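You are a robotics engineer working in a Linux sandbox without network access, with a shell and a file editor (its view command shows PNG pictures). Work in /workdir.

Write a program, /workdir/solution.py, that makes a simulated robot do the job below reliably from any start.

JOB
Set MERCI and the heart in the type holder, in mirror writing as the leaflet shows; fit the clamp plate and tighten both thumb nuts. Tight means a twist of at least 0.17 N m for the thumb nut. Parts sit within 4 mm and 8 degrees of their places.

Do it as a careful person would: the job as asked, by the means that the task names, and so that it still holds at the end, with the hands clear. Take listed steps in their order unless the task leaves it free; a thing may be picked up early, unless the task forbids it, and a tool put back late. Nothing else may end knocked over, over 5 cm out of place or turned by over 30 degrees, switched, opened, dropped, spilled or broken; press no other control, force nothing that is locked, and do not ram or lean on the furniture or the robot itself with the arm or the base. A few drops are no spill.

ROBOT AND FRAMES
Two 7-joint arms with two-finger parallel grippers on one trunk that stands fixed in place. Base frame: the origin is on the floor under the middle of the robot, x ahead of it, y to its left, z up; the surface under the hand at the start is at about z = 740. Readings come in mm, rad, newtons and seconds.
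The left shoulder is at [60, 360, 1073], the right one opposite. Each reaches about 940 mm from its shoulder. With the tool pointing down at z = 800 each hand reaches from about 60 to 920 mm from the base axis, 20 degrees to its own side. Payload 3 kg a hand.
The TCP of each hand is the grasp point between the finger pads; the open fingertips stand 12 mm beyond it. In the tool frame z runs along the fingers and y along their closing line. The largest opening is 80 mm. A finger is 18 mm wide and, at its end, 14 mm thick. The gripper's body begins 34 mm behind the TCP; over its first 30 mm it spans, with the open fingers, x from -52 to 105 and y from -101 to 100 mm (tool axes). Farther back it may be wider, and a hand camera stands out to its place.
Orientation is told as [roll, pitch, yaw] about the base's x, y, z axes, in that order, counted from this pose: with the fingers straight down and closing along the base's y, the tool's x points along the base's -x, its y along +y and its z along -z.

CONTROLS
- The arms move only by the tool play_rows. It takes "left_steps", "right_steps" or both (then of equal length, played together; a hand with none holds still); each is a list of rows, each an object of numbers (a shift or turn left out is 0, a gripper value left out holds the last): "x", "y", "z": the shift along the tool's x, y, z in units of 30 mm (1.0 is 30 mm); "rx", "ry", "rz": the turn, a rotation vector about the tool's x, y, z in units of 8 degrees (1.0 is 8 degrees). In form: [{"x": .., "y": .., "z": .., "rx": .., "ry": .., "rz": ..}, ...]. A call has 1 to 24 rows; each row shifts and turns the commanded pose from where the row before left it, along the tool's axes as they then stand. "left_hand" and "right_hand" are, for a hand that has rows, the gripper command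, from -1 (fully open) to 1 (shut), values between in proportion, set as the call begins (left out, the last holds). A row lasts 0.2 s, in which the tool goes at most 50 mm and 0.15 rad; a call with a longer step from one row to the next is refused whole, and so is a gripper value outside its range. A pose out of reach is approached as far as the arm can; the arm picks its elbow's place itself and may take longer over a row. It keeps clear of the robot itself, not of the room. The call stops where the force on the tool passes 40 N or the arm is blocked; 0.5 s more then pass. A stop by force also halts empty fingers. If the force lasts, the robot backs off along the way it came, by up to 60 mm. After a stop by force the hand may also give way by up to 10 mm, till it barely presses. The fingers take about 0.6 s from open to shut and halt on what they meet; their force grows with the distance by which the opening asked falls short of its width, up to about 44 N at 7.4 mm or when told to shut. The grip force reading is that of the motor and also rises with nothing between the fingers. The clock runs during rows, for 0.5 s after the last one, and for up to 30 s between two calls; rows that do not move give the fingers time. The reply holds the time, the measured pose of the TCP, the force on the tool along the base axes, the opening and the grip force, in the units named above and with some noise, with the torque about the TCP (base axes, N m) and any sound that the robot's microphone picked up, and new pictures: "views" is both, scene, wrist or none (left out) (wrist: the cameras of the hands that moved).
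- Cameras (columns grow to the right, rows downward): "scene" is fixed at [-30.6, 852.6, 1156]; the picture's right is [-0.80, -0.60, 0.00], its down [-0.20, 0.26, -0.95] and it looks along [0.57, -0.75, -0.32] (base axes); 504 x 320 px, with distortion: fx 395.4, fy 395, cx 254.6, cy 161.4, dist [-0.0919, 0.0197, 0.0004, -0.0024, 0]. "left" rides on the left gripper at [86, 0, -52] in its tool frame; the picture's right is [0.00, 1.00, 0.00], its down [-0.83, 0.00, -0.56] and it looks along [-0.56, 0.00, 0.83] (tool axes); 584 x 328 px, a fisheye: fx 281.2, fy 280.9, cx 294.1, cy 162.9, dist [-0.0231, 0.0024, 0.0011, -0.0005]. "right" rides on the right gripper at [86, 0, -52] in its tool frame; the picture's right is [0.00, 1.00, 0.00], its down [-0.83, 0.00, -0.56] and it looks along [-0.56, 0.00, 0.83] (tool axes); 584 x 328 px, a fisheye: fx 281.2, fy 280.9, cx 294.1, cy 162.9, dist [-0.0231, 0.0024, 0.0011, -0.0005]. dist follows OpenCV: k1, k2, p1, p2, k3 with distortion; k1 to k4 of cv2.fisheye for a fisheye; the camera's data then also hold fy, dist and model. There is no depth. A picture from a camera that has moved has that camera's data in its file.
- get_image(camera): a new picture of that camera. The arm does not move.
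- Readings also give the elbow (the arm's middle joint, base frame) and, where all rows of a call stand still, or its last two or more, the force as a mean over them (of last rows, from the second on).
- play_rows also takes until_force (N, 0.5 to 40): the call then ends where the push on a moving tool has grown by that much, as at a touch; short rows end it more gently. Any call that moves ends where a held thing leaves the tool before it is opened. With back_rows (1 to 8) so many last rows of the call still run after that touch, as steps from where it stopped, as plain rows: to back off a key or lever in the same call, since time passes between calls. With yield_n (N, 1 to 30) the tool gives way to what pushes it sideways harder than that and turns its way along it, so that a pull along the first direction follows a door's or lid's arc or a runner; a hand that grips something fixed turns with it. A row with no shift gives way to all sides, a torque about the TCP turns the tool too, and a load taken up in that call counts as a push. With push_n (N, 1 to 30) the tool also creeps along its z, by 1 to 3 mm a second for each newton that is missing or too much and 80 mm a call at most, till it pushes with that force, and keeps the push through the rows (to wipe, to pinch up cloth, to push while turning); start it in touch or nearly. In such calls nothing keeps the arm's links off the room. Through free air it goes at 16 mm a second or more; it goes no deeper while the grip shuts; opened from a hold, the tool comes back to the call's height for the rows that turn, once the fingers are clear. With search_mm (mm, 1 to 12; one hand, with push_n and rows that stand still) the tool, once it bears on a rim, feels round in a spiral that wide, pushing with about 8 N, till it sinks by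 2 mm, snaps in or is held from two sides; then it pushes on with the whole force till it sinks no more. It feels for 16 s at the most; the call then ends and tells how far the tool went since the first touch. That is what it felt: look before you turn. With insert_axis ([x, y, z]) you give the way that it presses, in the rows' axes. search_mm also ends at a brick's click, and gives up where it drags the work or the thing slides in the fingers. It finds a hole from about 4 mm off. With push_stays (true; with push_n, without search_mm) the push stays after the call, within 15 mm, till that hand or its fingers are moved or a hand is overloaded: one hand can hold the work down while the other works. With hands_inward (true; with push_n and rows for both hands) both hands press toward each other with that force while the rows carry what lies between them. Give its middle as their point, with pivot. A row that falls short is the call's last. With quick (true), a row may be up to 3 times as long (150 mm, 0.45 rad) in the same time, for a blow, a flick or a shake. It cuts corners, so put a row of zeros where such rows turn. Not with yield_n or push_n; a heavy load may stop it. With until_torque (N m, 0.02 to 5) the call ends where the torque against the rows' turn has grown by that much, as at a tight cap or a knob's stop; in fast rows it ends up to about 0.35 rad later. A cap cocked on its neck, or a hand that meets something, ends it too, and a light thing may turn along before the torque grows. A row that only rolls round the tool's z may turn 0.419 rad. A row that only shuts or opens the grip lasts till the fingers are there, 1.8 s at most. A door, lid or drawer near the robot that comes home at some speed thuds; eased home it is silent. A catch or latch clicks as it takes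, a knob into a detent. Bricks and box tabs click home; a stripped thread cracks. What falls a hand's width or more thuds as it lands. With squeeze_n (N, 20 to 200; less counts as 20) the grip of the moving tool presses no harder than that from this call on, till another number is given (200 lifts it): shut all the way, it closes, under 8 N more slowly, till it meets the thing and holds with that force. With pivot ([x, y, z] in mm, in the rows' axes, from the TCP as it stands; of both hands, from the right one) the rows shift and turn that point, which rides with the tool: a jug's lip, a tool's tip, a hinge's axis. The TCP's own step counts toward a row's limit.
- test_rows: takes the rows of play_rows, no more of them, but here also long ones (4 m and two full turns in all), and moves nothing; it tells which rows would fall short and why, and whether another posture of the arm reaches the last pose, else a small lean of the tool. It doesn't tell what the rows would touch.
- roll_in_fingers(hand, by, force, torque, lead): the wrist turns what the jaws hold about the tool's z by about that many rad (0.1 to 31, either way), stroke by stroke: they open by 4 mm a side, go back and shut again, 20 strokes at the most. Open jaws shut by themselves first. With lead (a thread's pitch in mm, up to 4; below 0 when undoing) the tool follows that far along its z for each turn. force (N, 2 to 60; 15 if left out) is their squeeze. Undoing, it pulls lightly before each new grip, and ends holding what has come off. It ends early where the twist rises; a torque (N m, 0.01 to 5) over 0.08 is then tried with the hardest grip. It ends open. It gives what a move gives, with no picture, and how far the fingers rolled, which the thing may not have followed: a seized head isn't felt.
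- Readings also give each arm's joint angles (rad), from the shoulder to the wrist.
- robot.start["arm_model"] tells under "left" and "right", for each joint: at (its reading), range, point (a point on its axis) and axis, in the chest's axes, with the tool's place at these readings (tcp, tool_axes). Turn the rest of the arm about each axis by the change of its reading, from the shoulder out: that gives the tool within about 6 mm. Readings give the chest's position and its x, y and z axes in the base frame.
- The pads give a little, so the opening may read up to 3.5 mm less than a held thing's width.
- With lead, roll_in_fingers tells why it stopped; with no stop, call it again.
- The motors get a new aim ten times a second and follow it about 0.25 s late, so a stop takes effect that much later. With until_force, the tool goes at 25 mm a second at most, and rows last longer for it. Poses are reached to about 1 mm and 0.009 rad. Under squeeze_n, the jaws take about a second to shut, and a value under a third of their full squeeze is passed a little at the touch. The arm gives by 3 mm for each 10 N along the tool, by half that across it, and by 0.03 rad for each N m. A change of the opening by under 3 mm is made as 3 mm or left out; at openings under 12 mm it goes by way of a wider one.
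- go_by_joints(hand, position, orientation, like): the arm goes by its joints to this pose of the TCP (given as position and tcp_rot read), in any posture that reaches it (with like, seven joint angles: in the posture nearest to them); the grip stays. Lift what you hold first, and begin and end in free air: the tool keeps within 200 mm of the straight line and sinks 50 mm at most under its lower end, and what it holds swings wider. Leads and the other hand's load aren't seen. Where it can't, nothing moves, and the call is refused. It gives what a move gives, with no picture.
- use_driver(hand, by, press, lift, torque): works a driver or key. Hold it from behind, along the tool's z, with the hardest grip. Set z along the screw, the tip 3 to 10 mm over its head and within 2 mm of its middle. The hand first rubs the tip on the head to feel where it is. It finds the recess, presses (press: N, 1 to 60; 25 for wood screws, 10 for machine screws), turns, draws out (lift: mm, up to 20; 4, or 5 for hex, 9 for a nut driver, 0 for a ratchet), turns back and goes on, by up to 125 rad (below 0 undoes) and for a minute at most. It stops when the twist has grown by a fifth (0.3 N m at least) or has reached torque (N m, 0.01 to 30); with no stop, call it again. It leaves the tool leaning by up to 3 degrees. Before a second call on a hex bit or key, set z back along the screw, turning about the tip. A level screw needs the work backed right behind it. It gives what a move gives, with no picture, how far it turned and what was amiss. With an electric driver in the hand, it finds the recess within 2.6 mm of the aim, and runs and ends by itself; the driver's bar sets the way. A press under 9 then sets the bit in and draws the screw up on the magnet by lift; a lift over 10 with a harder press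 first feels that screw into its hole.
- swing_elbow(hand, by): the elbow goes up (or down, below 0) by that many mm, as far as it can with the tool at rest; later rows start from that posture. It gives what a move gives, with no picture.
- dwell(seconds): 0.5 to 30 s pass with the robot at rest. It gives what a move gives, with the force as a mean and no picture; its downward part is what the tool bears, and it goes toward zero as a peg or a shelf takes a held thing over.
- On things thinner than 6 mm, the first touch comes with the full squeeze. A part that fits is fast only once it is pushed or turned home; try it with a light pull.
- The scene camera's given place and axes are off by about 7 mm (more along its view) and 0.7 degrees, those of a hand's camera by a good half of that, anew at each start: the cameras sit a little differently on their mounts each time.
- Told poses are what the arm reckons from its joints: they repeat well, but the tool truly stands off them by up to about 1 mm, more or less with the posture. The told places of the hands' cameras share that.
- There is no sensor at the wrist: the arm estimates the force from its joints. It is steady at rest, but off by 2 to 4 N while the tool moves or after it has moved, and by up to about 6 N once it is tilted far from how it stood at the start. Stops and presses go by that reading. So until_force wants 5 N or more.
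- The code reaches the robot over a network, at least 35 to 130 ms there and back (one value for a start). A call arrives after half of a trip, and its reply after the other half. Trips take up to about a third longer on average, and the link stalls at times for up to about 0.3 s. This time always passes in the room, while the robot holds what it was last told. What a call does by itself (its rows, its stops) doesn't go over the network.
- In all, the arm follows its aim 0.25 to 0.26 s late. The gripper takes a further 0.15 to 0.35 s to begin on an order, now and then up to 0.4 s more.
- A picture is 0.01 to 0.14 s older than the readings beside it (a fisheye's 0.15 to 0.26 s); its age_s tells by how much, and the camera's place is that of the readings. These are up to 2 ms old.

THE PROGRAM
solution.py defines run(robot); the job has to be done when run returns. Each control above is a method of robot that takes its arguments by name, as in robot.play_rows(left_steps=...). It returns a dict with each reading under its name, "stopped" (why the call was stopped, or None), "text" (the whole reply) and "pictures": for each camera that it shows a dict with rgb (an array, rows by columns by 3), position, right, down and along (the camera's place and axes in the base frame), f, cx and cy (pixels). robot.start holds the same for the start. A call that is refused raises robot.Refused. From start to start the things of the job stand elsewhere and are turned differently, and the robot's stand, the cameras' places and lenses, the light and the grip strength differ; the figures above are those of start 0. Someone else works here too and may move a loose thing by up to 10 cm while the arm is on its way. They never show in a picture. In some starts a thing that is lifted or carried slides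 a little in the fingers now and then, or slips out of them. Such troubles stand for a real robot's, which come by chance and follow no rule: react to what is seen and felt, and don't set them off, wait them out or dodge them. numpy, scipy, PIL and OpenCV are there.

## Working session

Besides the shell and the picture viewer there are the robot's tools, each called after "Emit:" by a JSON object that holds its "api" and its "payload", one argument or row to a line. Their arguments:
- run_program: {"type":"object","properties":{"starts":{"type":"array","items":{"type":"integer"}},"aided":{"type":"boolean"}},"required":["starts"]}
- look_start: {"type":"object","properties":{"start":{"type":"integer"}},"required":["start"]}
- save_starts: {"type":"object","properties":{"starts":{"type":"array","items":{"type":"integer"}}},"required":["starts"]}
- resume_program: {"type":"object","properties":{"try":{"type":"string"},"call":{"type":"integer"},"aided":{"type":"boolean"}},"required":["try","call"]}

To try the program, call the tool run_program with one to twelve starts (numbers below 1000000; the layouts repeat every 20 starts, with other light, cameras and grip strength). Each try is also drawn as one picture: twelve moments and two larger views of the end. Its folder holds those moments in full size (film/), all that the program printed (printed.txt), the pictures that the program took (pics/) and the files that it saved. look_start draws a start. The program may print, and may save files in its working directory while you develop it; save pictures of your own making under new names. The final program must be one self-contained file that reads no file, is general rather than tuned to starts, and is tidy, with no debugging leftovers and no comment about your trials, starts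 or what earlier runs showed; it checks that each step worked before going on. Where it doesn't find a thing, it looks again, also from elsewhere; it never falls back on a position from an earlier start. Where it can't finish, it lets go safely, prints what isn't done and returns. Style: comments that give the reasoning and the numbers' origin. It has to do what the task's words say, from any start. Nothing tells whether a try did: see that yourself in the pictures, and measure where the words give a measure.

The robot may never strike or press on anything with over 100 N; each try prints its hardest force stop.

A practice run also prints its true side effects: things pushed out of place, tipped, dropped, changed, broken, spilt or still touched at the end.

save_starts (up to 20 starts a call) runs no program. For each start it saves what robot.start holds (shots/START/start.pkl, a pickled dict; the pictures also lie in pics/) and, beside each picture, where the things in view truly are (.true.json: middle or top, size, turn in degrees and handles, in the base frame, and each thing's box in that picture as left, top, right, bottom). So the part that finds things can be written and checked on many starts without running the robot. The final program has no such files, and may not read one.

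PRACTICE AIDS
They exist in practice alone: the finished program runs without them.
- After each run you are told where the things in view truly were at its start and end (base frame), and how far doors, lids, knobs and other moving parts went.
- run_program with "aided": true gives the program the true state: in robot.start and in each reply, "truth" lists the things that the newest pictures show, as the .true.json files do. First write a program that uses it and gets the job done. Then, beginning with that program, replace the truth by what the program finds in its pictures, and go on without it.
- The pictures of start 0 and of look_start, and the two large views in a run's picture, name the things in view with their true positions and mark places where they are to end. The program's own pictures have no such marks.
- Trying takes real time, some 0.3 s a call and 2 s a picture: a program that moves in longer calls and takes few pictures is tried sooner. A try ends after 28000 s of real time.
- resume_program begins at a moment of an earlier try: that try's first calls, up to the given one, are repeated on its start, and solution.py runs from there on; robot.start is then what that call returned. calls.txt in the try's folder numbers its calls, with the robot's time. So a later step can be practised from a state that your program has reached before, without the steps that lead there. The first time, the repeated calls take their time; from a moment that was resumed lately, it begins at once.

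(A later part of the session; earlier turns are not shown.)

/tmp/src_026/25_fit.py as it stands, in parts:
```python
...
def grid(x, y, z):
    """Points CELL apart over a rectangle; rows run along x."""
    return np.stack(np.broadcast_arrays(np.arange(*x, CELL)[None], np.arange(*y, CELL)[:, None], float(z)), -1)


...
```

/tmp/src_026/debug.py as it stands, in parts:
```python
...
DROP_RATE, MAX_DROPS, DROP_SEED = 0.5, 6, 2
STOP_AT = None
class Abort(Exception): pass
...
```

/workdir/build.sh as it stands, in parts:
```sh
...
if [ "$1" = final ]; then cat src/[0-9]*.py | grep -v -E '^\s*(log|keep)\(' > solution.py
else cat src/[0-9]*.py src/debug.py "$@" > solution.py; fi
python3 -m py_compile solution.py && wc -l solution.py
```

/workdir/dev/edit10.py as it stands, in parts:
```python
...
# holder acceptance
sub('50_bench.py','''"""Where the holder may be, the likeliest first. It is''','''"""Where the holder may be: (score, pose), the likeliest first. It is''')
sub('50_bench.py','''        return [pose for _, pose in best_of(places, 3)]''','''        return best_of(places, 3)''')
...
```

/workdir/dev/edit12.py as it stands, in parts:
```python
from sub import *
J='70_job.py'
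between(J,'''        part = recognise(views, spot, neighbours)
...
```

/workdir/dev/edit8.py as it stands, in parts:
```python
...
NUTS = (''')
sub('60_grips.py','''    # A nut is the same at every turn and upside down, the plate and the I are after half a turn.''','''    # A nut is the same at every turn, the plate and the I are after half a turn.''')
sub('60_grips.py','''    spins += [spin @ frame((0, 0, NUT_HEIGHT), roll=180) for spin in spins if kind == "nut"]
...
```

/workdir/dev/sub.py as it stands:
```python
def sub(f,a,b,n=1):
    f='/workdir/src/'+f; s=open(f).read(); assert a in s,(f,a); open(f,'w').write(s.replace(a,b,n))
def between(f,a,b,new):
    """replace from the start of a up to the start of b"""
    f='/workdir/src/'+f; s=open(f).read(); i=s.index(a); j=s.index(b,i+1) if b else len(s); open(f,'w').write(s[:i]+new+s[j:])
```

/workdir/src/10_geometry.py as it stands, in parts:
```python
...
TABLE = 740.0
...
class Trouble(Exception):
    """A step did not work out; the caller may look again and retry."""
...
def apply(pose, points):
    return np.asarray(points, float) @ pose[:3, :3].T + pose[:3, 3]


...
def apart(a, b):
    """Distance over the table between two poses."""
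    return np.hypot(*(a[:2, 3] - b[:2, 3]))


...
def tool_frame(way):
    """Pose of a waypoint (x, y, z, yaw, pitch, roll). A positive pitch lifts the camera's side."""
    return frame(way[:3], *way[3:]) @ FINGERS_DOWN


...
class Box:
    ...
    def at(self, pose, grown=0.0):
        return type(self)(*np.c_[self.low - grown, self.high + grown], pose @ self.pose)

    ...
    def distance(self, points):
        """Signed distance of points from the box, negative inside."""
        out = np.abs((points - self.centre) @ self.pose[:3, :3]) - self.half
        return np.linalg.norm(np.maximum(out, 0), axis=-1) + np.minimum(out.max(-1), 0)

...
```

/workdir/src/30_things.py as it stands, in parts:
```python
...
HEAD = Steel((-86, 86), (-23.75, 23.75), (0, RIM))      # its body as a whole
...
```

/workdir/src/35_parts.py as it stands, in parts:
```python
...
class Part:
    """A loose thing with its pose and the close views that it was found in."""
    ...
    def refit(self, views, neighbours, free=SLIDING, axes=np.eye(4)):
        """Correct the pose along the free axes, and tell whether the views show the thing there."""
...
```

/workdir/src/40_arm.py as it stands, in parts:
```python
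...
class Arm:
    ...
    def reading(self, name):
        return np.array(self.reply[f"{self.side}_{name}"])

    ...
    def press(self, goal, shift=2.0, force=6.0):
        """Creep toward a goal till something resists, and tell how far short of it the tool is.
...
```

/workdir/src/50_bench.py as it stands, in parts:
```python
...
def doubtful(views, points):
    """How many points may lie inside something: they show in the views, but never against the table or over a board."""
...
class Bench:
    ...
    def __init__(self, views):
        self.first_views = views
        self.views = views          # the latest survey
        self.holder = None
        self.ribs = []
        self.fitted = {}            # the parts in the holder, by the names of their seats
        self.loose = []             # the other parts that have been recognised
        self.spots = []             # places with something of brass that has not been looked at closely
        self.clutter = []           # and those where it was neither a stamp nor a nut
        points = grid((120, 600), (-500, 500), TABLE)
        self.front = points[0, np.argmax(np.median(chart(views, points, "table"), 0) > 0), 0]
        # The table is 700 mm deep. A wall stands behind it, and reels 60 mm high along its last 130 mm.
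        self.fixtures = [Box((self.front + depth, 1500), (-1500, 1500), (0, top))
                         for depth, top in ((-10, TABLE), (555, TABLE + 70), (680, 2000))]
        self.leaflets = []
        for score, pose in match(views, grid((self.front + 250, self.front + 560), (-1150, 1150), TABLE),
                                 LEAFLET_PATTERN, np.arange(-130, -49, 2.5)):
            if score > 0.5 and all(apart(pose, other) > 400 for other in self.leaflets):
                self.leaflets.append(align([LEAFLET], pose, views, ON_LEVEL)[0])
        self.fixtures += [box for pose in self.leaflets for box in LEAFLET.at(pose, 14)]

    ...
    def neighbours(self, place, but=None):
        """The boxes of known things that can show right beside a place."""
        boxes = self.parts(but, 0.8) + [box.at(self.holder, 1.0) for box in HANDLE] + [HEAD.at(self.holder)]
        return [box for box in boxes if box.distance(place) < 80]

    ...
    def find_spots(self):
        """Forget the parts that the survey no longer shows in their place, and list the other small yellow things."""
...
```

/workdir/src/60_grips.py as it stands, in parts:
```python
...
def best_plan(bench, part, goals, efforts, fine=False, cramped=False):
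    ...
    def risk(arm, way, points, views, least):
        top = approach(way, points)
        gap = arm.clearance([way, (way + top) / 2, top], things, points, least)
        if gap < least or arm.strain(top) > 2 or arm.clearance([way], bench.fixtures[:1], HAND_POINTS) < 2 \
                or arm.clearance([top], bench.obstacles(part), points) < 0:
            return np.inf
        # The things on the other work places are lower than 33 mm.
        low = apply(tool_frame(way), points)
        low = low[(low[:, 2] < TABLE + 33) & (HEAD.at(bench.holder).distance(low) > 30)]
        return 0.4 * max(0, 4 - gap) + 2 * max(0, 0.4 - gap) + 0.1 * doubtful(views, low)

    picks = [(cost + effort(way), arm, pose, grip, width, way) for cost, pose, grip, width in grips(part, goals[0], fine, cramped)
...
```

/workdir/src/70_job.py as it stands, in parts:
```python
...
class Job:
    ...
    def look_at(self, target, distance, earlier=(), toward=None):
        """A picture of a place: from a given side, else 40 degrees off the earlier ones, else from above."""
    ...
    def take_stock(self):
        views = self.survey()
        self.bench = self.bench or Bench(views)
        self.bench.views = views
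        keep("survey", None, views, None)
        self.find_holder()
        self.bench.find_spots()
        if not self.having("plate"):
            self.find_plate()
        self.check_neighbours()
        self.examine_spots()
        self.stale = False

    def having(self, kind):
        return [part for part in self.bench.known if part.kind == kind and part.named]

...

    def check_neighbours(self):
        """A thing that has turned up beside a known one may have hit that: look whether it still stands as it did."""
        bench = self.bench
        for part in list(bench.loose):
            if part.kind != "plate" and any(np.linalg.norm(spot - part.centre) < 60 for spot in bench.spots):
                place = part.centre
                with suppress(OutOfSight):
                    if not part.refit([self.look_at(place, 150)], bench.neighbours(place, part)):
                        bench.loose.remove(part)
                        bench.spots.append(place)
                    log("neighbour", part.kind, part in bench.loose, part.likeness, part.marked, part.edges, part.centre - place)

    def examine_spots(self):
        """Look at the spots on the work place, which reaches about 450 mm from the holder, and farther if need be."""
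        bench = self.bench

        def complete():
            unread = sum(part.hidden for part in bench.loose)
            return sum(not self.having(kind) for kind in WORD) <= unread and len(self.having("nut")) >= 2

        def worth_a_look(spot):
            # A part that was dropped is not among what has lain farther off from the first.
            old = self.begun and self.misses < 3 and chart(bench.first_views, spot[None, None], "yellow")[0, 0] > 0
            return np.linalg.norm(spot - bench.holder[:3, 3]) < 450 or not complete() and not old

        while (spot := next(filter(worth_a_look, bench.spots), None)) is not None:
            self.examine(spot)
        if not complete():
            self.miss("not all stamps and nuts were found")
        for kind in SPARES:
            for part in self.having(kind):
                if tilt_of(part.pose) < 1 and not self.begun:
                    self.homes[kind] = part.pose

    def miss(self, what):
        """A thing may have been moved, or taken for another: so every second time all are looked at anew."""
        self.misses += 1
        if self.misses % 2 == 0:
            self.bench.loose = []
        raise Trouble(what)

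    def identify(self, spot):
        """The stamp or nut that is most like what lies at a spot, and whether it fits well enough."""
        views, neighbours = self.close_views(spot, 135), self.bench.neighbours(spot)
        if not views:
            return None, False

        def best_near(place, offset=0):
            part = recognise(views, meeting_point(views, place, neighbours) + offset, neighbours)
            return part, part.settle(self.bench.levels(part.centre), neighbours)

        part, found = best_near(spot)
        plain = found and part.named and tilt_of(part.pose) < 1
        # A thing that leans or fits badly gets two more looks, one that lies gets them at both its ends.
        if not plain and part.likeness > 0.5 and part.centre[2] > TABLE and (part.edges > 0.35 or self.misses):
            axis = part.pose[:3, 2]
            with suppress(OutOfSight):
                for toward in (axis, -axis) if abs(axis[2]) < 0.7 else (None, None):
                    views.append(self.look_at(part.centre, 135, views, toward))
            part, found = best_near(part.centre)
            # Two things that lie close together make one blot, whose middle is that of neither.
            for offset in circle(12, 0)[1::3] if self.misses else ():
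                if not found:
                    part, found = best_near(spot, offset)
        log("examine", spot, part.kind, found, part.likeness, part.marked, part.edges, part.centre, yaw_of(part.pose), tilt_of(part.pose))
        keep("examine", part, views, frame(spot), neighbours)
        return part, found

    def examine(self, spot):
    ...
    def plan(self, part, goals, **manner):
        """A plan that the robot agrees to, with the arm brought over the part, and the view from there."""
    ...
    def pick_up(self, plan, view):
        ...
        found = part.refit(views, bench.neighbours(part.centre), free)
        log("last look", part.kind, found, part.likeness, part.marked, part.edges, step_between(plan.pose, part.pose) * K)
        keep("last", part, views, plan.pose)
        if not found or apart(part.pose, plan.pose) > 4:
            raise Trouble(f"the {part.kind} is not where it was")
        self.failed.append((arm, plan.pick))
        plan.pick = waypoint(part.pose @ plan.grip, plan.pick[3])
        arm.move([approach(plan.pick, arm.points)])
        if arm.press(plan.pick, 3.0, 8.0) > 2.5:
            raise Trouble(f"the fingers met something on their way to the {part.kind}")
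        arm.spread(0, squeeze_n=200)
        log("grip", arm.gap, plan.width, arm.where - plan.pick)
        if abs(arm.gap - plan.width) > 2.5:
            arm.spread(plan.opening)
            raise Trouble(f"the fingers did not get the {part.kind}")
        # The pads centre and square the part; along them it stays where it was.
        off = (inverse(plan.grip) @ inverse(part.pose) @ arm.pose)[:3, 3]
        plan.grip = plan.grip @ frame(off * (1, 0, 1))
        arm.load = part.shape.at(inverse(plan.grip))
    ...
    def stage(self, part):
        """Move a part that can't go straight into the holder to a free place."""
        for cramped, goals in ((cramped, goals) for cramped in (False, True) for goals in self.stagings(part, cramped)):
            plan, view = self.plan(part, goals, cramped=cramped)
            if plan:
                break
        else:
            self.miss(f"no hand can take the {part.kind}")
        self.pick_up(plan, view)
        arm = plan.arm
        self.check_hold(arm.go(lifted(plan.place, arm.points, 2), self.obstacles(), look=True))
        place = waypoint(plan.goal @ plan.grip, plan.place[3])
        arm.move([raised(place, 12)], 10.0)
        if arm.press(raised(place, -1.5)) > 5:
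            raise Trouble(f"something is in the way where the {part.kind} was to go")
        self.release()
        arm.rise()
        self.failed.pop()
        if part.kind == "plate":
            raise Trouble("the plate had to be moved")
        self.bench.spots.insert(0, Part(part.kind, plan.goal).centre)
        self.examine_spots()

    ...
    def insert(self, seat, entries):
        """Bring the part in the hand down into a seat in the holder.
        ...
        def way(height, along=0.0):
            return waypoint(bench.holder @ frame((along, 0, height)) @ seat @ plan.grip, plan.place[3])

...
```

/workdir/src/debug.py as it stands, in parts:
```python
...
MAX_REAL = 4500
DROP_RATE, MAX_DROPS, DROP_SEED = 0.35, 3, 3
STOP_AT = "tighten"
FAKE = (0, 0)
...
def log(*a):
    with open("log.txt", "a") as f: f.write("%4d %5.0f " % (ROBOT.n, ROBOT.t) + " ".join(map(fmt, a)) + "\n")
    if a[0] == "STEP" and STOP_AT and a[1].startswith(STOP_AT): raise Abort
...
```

View /workdir/pics/m1.png

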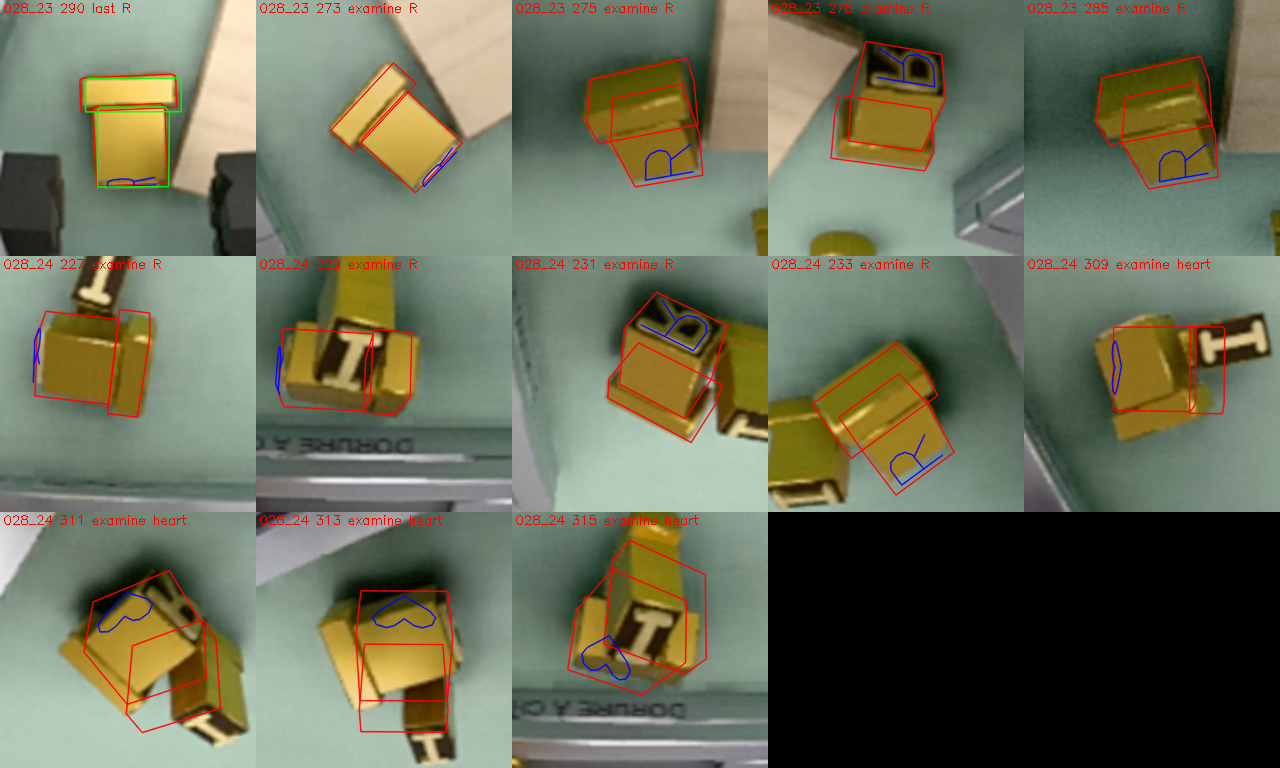

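```bash
cd /workdir/dev; cat > edit14.py <<'E'
from sub import *
J='70_job.py'
between(J,'''    def check_neighbours(self):''','''    def examine_spots(self):''','''    def check_known(self):
        """Look whether things still stand as they did: those that something new may have hit, or after misses all."""
        bench = self.bench
        for part in [part for part in bench.loose if part.kind != "plate"]:
            if self.misses > 1 or any(np.linalg.norm(spot - part.centre) < 60 for spot in bench.spots):
                with suppress(OutOfSight):
                    now = Part(part.kind, part.pose)
                    if not now.refit([self.look_at(part.centre, 150)], bench.neighbours(part.centre, part)) \\
                            or apart(now.pose, part.pose) > 3:
                        bench.loose.remove(part)
                        bench.spots.append(part.centre)
                    log("neighbour", part.kind, part in bench.loose, now.likeness, now.marked, now.edges, now.centre - part.centre)

''')
sub(J,'''        self.bench.find_spots()
''','''        # A thing whose kind is in doubt, or turns up too often, is looked at anew.
        self.bench.loose = [part for part in self.bench.loose
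                            if part.hidden or part.named and len(self.having(part.kind)) <= 1 + (part.kind == "nut")]
        self.bench.find_spots()
''')
sub(J,'self.check_neighbours()','self.check_known()')
sub(J,'''            self.examine(spot)
        if not complete():
''','''            self.examine(spot)
        for part in list(bench.loose) if self.misses else ():
            if not complete() and part.kind != "plate":
                self.examine(part.centre)       # what lies right against it makes no spot of its own
        if not complete():
''')
between(J,'''    def miss(self, what):''','''    def identify(''','''    def miss(self, what):
        """Give up for now; the next search will be more thorough."""
        self.misses += 1
        raise Trouble(what)

''')
sub(J,'''        else:
            self.miss(f"no hand can take''','''        else:
            self.bench.loose.remove(part)
            self.miss(f"no hand can take''')
sub(J,'''        if arm.press(plan.pick, 3.0, 8.0) > 2.5:
''','''        if arm.press(plan.pick, 3.0, 8.0) > 2.5:
            bench.bumps.append(np.r_[plan.pick[:2], apply(arm.pose, arm.points)[:, 2].min()])
''')
sub('50_bench.py','''        points = grid((120, 600)''','''        self.bumps = []             # where and how high the fingertips met something on their way down
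        points = grid((120, 600)''')
sub('60_grips.py','''        # The things on the other work places are lower than 33 mm.
        low = apply(tool_frame(way), points)
        low = low[(low[:, 2] < TABLE + 33) & (HEAD.at(bench.holder).distance(low) > 30)]
        return 0.4 * max(0, 4 - gap) + 2 * max(0, 0.4 - gap) + 0.1 * doubtful(views, low)
''','''        hand = apply(tool_frame(way), points)
        bumps = sum(np.hypot(*(way[:2] - bump[:2])) < 40 and hand[:, 2].min() < bump[2] for bump in bench.bumps)
        # The things on the other work places are lower than 33 mm.
        low = hand[(hand[:, 2] < TABLE + 33) & (HEAD.at(bench.holder).distance(hand) > 30)]
        return 0.4 * max(0, 4 - gap) + 2 * max(0, 0.4 - gap) + 0.1 * doubtful(views, low) + 2 * bumps
''')
E
python edit14.py; cd ..; ./build.sh; grep -n "refused" -B14 -A6 runs/028_start27/log.txt | cut -c1-220; grep -n "not all" -B5 runs/028_start2[57]/log.txt | cut -c1-170 | cut -d/ -f3-
```

```text
2199 solution.py
65- 312   556 hold M 0.88 [-0.2 -0.1 0.0 -0.0 -0.0 0.0] 28.60
66- 329   590 examine [448.0 -200.0 749.5] M True 0.88 0.64 0.85 [449.0 -200.7 749.5] 90.00 90.00
67- 329   590 plan M {'cramped': False} right [448.2 -214.7 756.0 86.7 -30.0 -0.0] [358.0 26.0 770.1 90.0 50.0 0.0] [6.5 0.0 27.8]
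68- 334   605 swing right [448.4 -214.7 804.0 86.6 -30.0 -0.0] [238.0 -482.1 1318.0] [207.8 -313.6 1360.8]
69- 335   607 last look M True 0.85 0.70 0.86 [0.0 0.2 0.0 0.0 0.0 0.0]
70- 338   613 grip 17.40 18.00 [0.8 0.5 0.9 0.2 -0.0 0.0]
71- 340   616 hold M 0.88 [0.0 -0.0 0.0 0.0 -0.0 -0.0] 17.40
72- 341   616    test: right right hand would fall short: row 2, 3 (row 2: joint 1, 2 at its end (1 is at the shoulder); short by 51.0 mm and 0.279 rad; another posture of the arm reaches the last pose)
73- 342   616    test: right right hand would fall short: row 2, 3 (row 2: joint 1, 2 at its end (1 is at the shoulder); short by 51.0 mm and 0.279 rad; another posture of the arm reaches the last pose)
74- 343   616    test: right right hand would fall short: row 2, 3 (row 2: joint 1 at its end (1 is at the shoulder); short by 49.0 mm and 0.279 rad; another posture of the arm reaches the last pose)
75- 344   616    test: right right hand would fall short: row 2, 3 (row 2: joint 1, 2 at its end (1 is at the shoulder); short by 66.0 mm and 0.279 rad; another posture of the arm reaches the last pose)
76- 345   616    test: right right hand would fall short: row 2, 3 (row 2: joint 1 at its end (1 is at the shoulder); short by 67.0 mm and 0.192 rad; another posture of the arm reaches the last pose)
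77- 346   616    test: right right hand would fall short: row 2, 3 (row 2: joint 1, 2 at its end (1 is at the shoulder); short by 31.0 mm and 0.489 rad; another posture of the arm reaches the last pose)
78- 348   622 unwind right [339.7 -670.1 1120.0 -20.0 0.0 0.1] [14.6 5.9 -24.2 23.7 4.0 12.7 -8.4]
79: 349   622 PRINT Trying to set the stamp M: the robot refused a call (it found no way there; nothing moved).
80- 358   643 unwind right [340.2 -670.0 1120.1 -20.0 0.1 -0.0] [14.2 6.1 -23.9 23.6 4.2 12.8 -8.5]
81- 389   688 find holder 0.79 0.89 [266.0 -76.6 740.0] -85.61
82- 389   688 in place M 0.00 0.22 [-0.5 2.2 0.0 -0.0 0.0 -3.3]
83- 397   704 unwind right [339.9 -670.0 1120.0 -20.0 0.0 0.0] [-10.2 -4.4 1.7 23.8 0.8 11.9 -5.5]
84- 400   712 examine [451.0 -200.0 750.0] M True 0.86 0.64 0.89 [450.6 -202.1 749.5] 71.54 90.00
85- 400   712 STEP set the stamp M
log.txt-22-  96   170 PRINT Trying to set the stamp M: the right arm was injected drop.
log.txt-23- 131   216 find holder 0.89 0.92 [634.0 -189.5 740.0] -3.55
log.txt-24- 131   216 in place M 0.00 0.41 [0.6 2.6 -0.0 0.0 -0.0 5.7]
log.txt-25- 140   236 swing right [467.4 183.1 839.1 210.0 -15.0 -0.1] [337.0 -217.1 1170.1] [238.2 -134.2 1227.8]
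log.txt-26- 141   238 examine [442.0 163.0 750.0] A False 0.75 0.21 0.76 [439.2 166.6 752.8] -54.62 22.67
log.txt:27: 141   238 PRINT Trying to set the stamp M: not all stamps and nuts were found.
--
log.txt-33- 158   296 PRINT Trying to set the stamp M: the left arm was injected drop.
log.txt-34- 162   303 unwind left [339.8 669.9 1120.2 20.0 0.0 -0.1] [-8.3 -4.3 -0.1 23.8 0.0 11.9 -4.8]
log.txt-35- 193   346 find holder 0.84 0.89 [266.3 -76.6 740.0] -85.67
log.txt-36- 193   346 in place M 0.00 0.24 [0.2 2.1 0.0 -0.0 0.0 -7.4]
log.txt-37- 197   356 examine [304.0 7.0 750.0] L False 0.00 0.49 0.10 [311.5 -11.0 697.1] 81.19 0.00
log.txt:38: 197   356 PRINT Trying to set the stamp M: not all stamps and nuts were found.
--
log.txt-150- 551   971 last look I True 0.96 0.00 0.88 [0.0 0.0 0.1 -0.8 0.0 -0.0]
log.txt-151- 554   977 grip 16.80 18.00 [-1.7 -0.4 0.1 -0.3 0.0 -0.4]
log.txt-152- 556   979 hold I 0.62 [0.0 -0.2 0.0 0.0 -0.0 -0.0] 16.80
log.txt-153- 558   985 hold I 0.66 [0.4 0.0 -0.0 -0.0 0.0 0.0] 16.80
log.txt-154- 566   999 examine [445.0 -194.0 753.8] I True 0.79 0.85 0.91 [444.7 -195.6 753.8] 90.45 0.00
log.txt:155: 566   999 PRINT Trying to set the stamp I: not all stamps and nuts were found.
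```

```bash
cd /workdir; grep -n "examine\|STEP\|PRINT\|neighb" runs/028_start27/log.txt | cut -c1-150 | sed -n 1,60p; grep -n "hold I\|grip\|place I" runs/028_start27/log.txt | tail -12
```

```text
5:  46    82 examine [277.0 127.0 750.0] E True 0.85 0.88 0.89 [276.2 131.7 759.8] -137.70 0.00
6:  50    89 examine [478.0 -113.0 750.0] R True 0.79 0.84 0.93 [481.4 -114.5 753.8] 83.76 0.00
7:  54    96 examine [460.0 55.0 750.0] C True 0.78 0.78 0.88 [464.9 55.6 753.8] 108.58 0.00
8:  65   126 examine [289.0 -347.0 750.0] nut True 0.85 0.98 0.89 [286.4 -348.0 750.0] -1.04 24.97
11:  74   148 examine [361.0 190.0 750.0] L True 0.82 0.81 0.84 [364.9 188.8 759.8] -100.92 0.00
12:  78   155 examine [493.0 121.0 750.0] M True 0.81 0.85 0.95 [491.7 123.4 753.8] -61.67 0.00
13:  82   165 examine [523.0 -257.0 750.0] nut True 0.85 0.90 0.96 [525.1 -257.3 745.5] 43.26 0.00
14:  86   175 examine [310.0 250.0 750.0] A True 0.83 0.86 0.84 [313.8 252.6 759.8] -102.05 0.00
15:  90   183 examine [517.0 184.0 750.0] heart True 0.82 0.94 0.87 [516.4 184.5 753.8] 4.84 0.00
16:  98   199 examine [439.0 301.0 750.0] I True 0.85 0.83 0.85 [439.7 305.1 745.5] 99.43 90.00
17:  98   199 STEP set the stamp M
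20: 106   216 PRINT Trying to set the stamp M: the fingers met something on their way to the M.
24: 144   271 examine [493.0 124.0 750.0] M True 0.78 0.87 0.80 [493.0 122.2 753.8] -61.20 0.00
25: 144   271 STEP set the stamp M
33: 158   296 PRINT Trying to set the stamp M: the left arm was injected drop.
37: 197   356 examine [304.0 7.0 750.0] L False 0.00 0.49 0.10 [311.5 -11.0 697.1] 81.19 0.00
38: 197   356 PRINT Trying to set the stamp M: not all stamps and nuts were found.
45: 244   430 examine [403.0 10.0 750.0] M True 0.75 0.57 0.68 [404.3 7.8 752.1] 17.75 93.82
46: 244   430 STEP set the stamp M
54: 256   452 PRINT Trying to set the stamp M: the left arm was injected drop.
59: 302   522 examine [412.0 -59.0 750.0] M True 0.86 0.71 0.88 [412.5 -60.9 749.5] 97.46 90.00
60: 302   522 STEP set the stamp M
66: 329   590 examine [448.0 -200.0 749.5] M True 0.88 0.64 0.85 [449.0 -200.7 749.5] 90.00 90.00
79: 349   622 PRINT Trying to set the stamp M: the robot refused a call (it found no way there; nothing moved).
84: 400   712 examine [451.0 -200.0 750.0] M True 0.86 0.64 0.89 [450.6 -202.1 749.5] 71.54 90.00
85: 400   712 STEP set the stamp M
91: 419   748 examine [460.0 -32.0 755.2] M True 0.81 0.90 0.91 [457.7 -35.4 753.8] -120.15 0.00
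99: 431   772 PRINT Trying to set the stamp M: the right arm was injected drop.
102: 470   827 examine [454.0 -38.0 750.0] M True 0.71 0.89 0.96 [457.3 -36.2 753.8] -120.20 0.00
103: 470   827 STEP set the stamp M
114: 489   858 STEP set the stamp E
125: 507   887 STEP set the stamp R
136: 527   924 STEP set the stamp C
147: 545   958 STEP set the stamp I
154: 566   999 examine [445.0 -194.0 753.8] I True 0.79 0.85 0.91 [444.7 -195.6 753.8] 90.45 0.00
155: 566   999 PRINT Trying to set the stamp I: not all stamps and nuts were found.
164: 609  1068 examine [439.0 -194.0 750.0] I True 0.82 0.80 0.92 [445.3 -196.1 753.8] 89.63 0.00
165: 618  1095 examine [289.0 -347.0 750.0] nut True 0.80 0.98 0.89 [286.3 -348.3 750.1] -75.42 25.45
168: 627  1119 examine [361.0 187.0 750.0] L True 0.82 0.78 0.82 [365.1 189.1 759.8] -100.66 0.00
169: 631  1128 examine [520.0 -257.0 750.0] nut True 0.89 0.96 0.92 [525.0 -257.2 745.5] 132.40 0.00
170: 635  1139 examine [313.0 250.0 750.0] A True 0.82 0.83 0.84 [313.5 252.7 759.8] -103.24 0.00
171: 640  1152 examine [517.0 181.0 750.0] heart True 0.84 0.90 0.97 [516.6 184.3 753.8] 6.53 0.00
172: 640  1152 STEP set the stamp I
183: 659  1184 STEP set the stamp heart
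194: 675  1210 STEP fit the clamp plate
206: 695  1248 STEP put thumb nut 1 on its stud
211: 708  1273 PRINT Trying to put thumb nut 1 on its stud: the fingers met something on their way to the nut.
222: 753  1354 examine [289.0 -347.0 750.0] nut True 0.82 0.98 0.90 [286.4 -347.8 750.3] 33.09 26.72
223: 753  1354 STEP put thumb nut 1 on its stud
242: 779  1398 STEP put thumb nut 2 on its stud
253: 798  1433 STEP tighten thumb nut 1
152: 556   979 hold I 0.62 [0.0 -0.2 0.0 0.0 -0.0 -0.0] 16.80
153: 558   985 hold I 0.66 [0.4 0.0 -0.0 -0.0 0.0 0.0] 16.80
162: 601  1049 in place I 0.00 0.27 [1.6 0.2 0.0 0.0 0.0 0.0]
175: 646  1163 grip 17.20 18.00 [-0.3 -0.4 0.1 0.0 -0.1 0.1]
176: 648  1166 hold I 0.87 [-0.8 -0.0 0.1 0.0 -0.0 -0.0] 17.20
177: 650  1169 hold I 0.82 [0.2 -0.0 0.0 0.0 -0.0 -0.0] 17.20
182: 659  1184 in place I 0.00 0.90 [-0.4 0.3 0.0 -0.0 -0.0 0.8]
186: 664  1192 grip 17.40 18.00 [0.6 -0.6 0.7 0.1 -0.1 0.1]
198: 684  1228 grip 39.30 40.00 [0.4 0.6 -0.1 0.1 -0.0 -0.1]
217: 744  1324 in place I 0.00 0.97 [-0.2 -0.2 -0.0 0.0 0.0 0.8]
235: 770  1386 grip 23.90 24.00 [1.5 0.0 0.2 0.2 -0.0 0.1]
246: 789  1418 grip 23.30 24.00 [0.1 -0.3 -0.3 -0.0 -0.0 -0.0]
```

```bash
cd /workdir; python - <<'E'
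import sys; sys.path.insert(0,'dev')
from sub import *
sub('70_job.py','''        return [part for part in self.bench.known if part.kind == kind and part.named]''','''        return [part for part in self.bench.known if part.kind == kind and (part.named or part not in self.bench.loose)]''')
E
sed -n 17,28p runs/028_start27/log.txt | cut -c1-200; sed -n 206,236p runs/028_start27/log.txt | grep -v "in place" | cut -c1-200; sed -n '100,108p' runs/028_start27/calls.txt | cut -c1-330
```

```text
  98   199 STEP set the stamp M
  98   199 plan M {'fine': True} right [490.2 126.1 770.3 118.3 10.0 -0.0] [268.6 -106.0 782.2 94.3 10.0 -0.0] [-3.0 0.0 30.2]
 104   212 last look M True 0.86 0.87 0.94 [1.1 0.3 -0.0 0.0 0.0 0.0]
 106   216 PRINT Trying to set the stamp M: the fingers met something on their way to the M.
 123   240 swing left [340.0 670.1 1120.0 20.0 0.0 -0.0] [-86.9 451.9 1350.0] [21.9 317.6 1394.8]
 140   264 find holder 0.92 0.86 [266.1 -76.6 740.0] -85.72
 140   264 in place M 0.00 0.24 [-0.2 2.4 0.0 0.0 0.0 -1.6]
 144   271 examine [493.0 124.0 750.0] M True 0.78 0.87 0.80 [493.0 122.2 753.8] -61.20 0.00
 144   271 STEP set the stamp M
 144   271 plan M {'fine': True} left [492.5 123.1 770.3 -61.2 0.0 0.0] [268.4 -108.0 782.2 -85.7 0.0 -0.0] [-1.0 0.0 30.2]
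 149   284 last look M True 0.89 0.87 0.90 [-1.4 -0.1 -0.0 0.0 -0.0 -0.8]
 152   289 grip 17.20 18.00 [0.2 0.0 -0.7 0.1 0.1 -0.2]
 695  1248 STEP put thumb nut 1 on its stud
 695  1248 plan nut {'fine': True} left [282.9 -349.0 757.3 -165.0 25.4 1.0] [273.6 -148.2 784.5 -104.7 0.0 -0.0] [0.0 0.0 13.5]
 697  1254 swing right [339.6 -669.9 1120.1 -20.0 0.0 -0.0] [165.0 -222.1 1349.1] [21.5 -317.2 1394.7]
 698  1255 unwind right [339.6 -669.9 1120.1 -20.0 0.0 -0.0] [-14.3 -5.1 5.1 23.8 2.5 12.2 -7.1]
 705  1267 last look nut True 0.94 0.62 0.84 [-0.9 -0.8 -0.4 0.0 0.0 0.0]
 708  1273 PRINT Trying to put thumb nut 1 on its stud: the fingers met something on their way to the nut.
 744  1324 find holder 0.84 0.84 [266.8 -79.7 740.0] -84.86
 753  1354 examine [289.0 -347.0 750.0] nut True 0.82 0.98 0.90 [286.4 -347.8 750.3] 33.09 26.72
 753  1354 STEP put thumb nut 1 on its stud
 753  1354 plan nut {'fine': True} left [282.5 -348.9 758.3 0.9 -16.0 6.4] [273.0 -148.0 785.5 -64.9 10.0 0.0] [0.0 0.0 14.5]
 755  1362 swing right [339.9 -670.2 1119.7 -20.0 0.0 0.1] [303.1 -205.9 1227.0] [22.1 -317.8 1394.8]
 756  1364 unwind right [339.9 -670.2 1119.7 -20.0 0.0 0.1] [19.7 4.5 -28.5 23.8 1.3 12.0 -6.0]
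 759  1371    test: left_ left hand would fall short: row 3, 5 (row 3: the arm would meet the other arm; short by 56.0 mm and 0.017 rad; another posture of the arm reaches the last pose)
 760  1371    test: left_ left hand would fall short: row 4, 6 (row 4: the arm would meet the other arm; short by 66.0 mm and 0.017 rad; another posture of the arm reaches the last pose)
 761  1371    test: left_ left hand would fall short: row 6 (row 6: the arm would meet the robot's body; short by 33.0 mm and 0.0 rad; another posture of the arm reaches the last pose)
 762  1371    test: left_ left hand would fall short: row 4, 5, 6, 7, 8, 9, 10, 11 (row 4: joint 1, 7 at its end (1 is at the shoulder); short by 302.0 mm and 0.087 rad; another posture of the arm rea
 763  1371    test: left_ left hand would fall short: row 3, 4, 5, 6, 7, 8, 9, 10, 11 (row 3: joint 1, 7 at its end (1 is at the shoulder); short by 42.0 mm and 0.017 rad; another posture of the arm r
 764  1371    test: left_ left hand would fall short: row 6 (row 6: the arm would meet the robot's body; short by 32.0 mm and 0.0 rad; another posture of the arm reaches the last pose)
 764  1371 plan nut {'fine': True} left [282.9 -348.7 757.4 -163.6 26.7 0.6] [273.0 -148.0 784.5 -104.9 -0.0 0.0] [0.0 0.0 13.5]
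 767  1380 last look nut True 0.94 0.69 0.83 [-0.7 -0.6 -0.4 0.0 0.0 0.0]
 770  1386 grip 23.90 24.00 [1.5 0.0 0.2 0.2 -0.0 0.1]
 772  1388 hold nut 0.86 [0.2 0.2 0.1 0.0 0.0 -0.0] 23.90
100 205.0 s play_rows
101 206.3 s play_rows
102 206.6 s test_rows
103 211.6 s play_rows
104 212.4 s play_rows
105 213.3 s play_rows
106 216.1 s play_rows
107 217.3 s play_rows
108 217.5 s test_rows
```

```bash
cd /workdir; python - <<'E'
import sys; sys.path.insert(0,'dev')
from sub import *
sub('70_job.py','''            bench.bumps.append(''','''            log("bump", arm.where - plan.pick, arm.reading("ft_force"))
            bench.bumps.append(''')
sub('debug.py','0.35, 3, 3','0, 3, 3')
sub('debug.py','STOP_AT = "tighten"','STOP_AT = None')
E
./build.sh
```

```text
2200 solution.py
```

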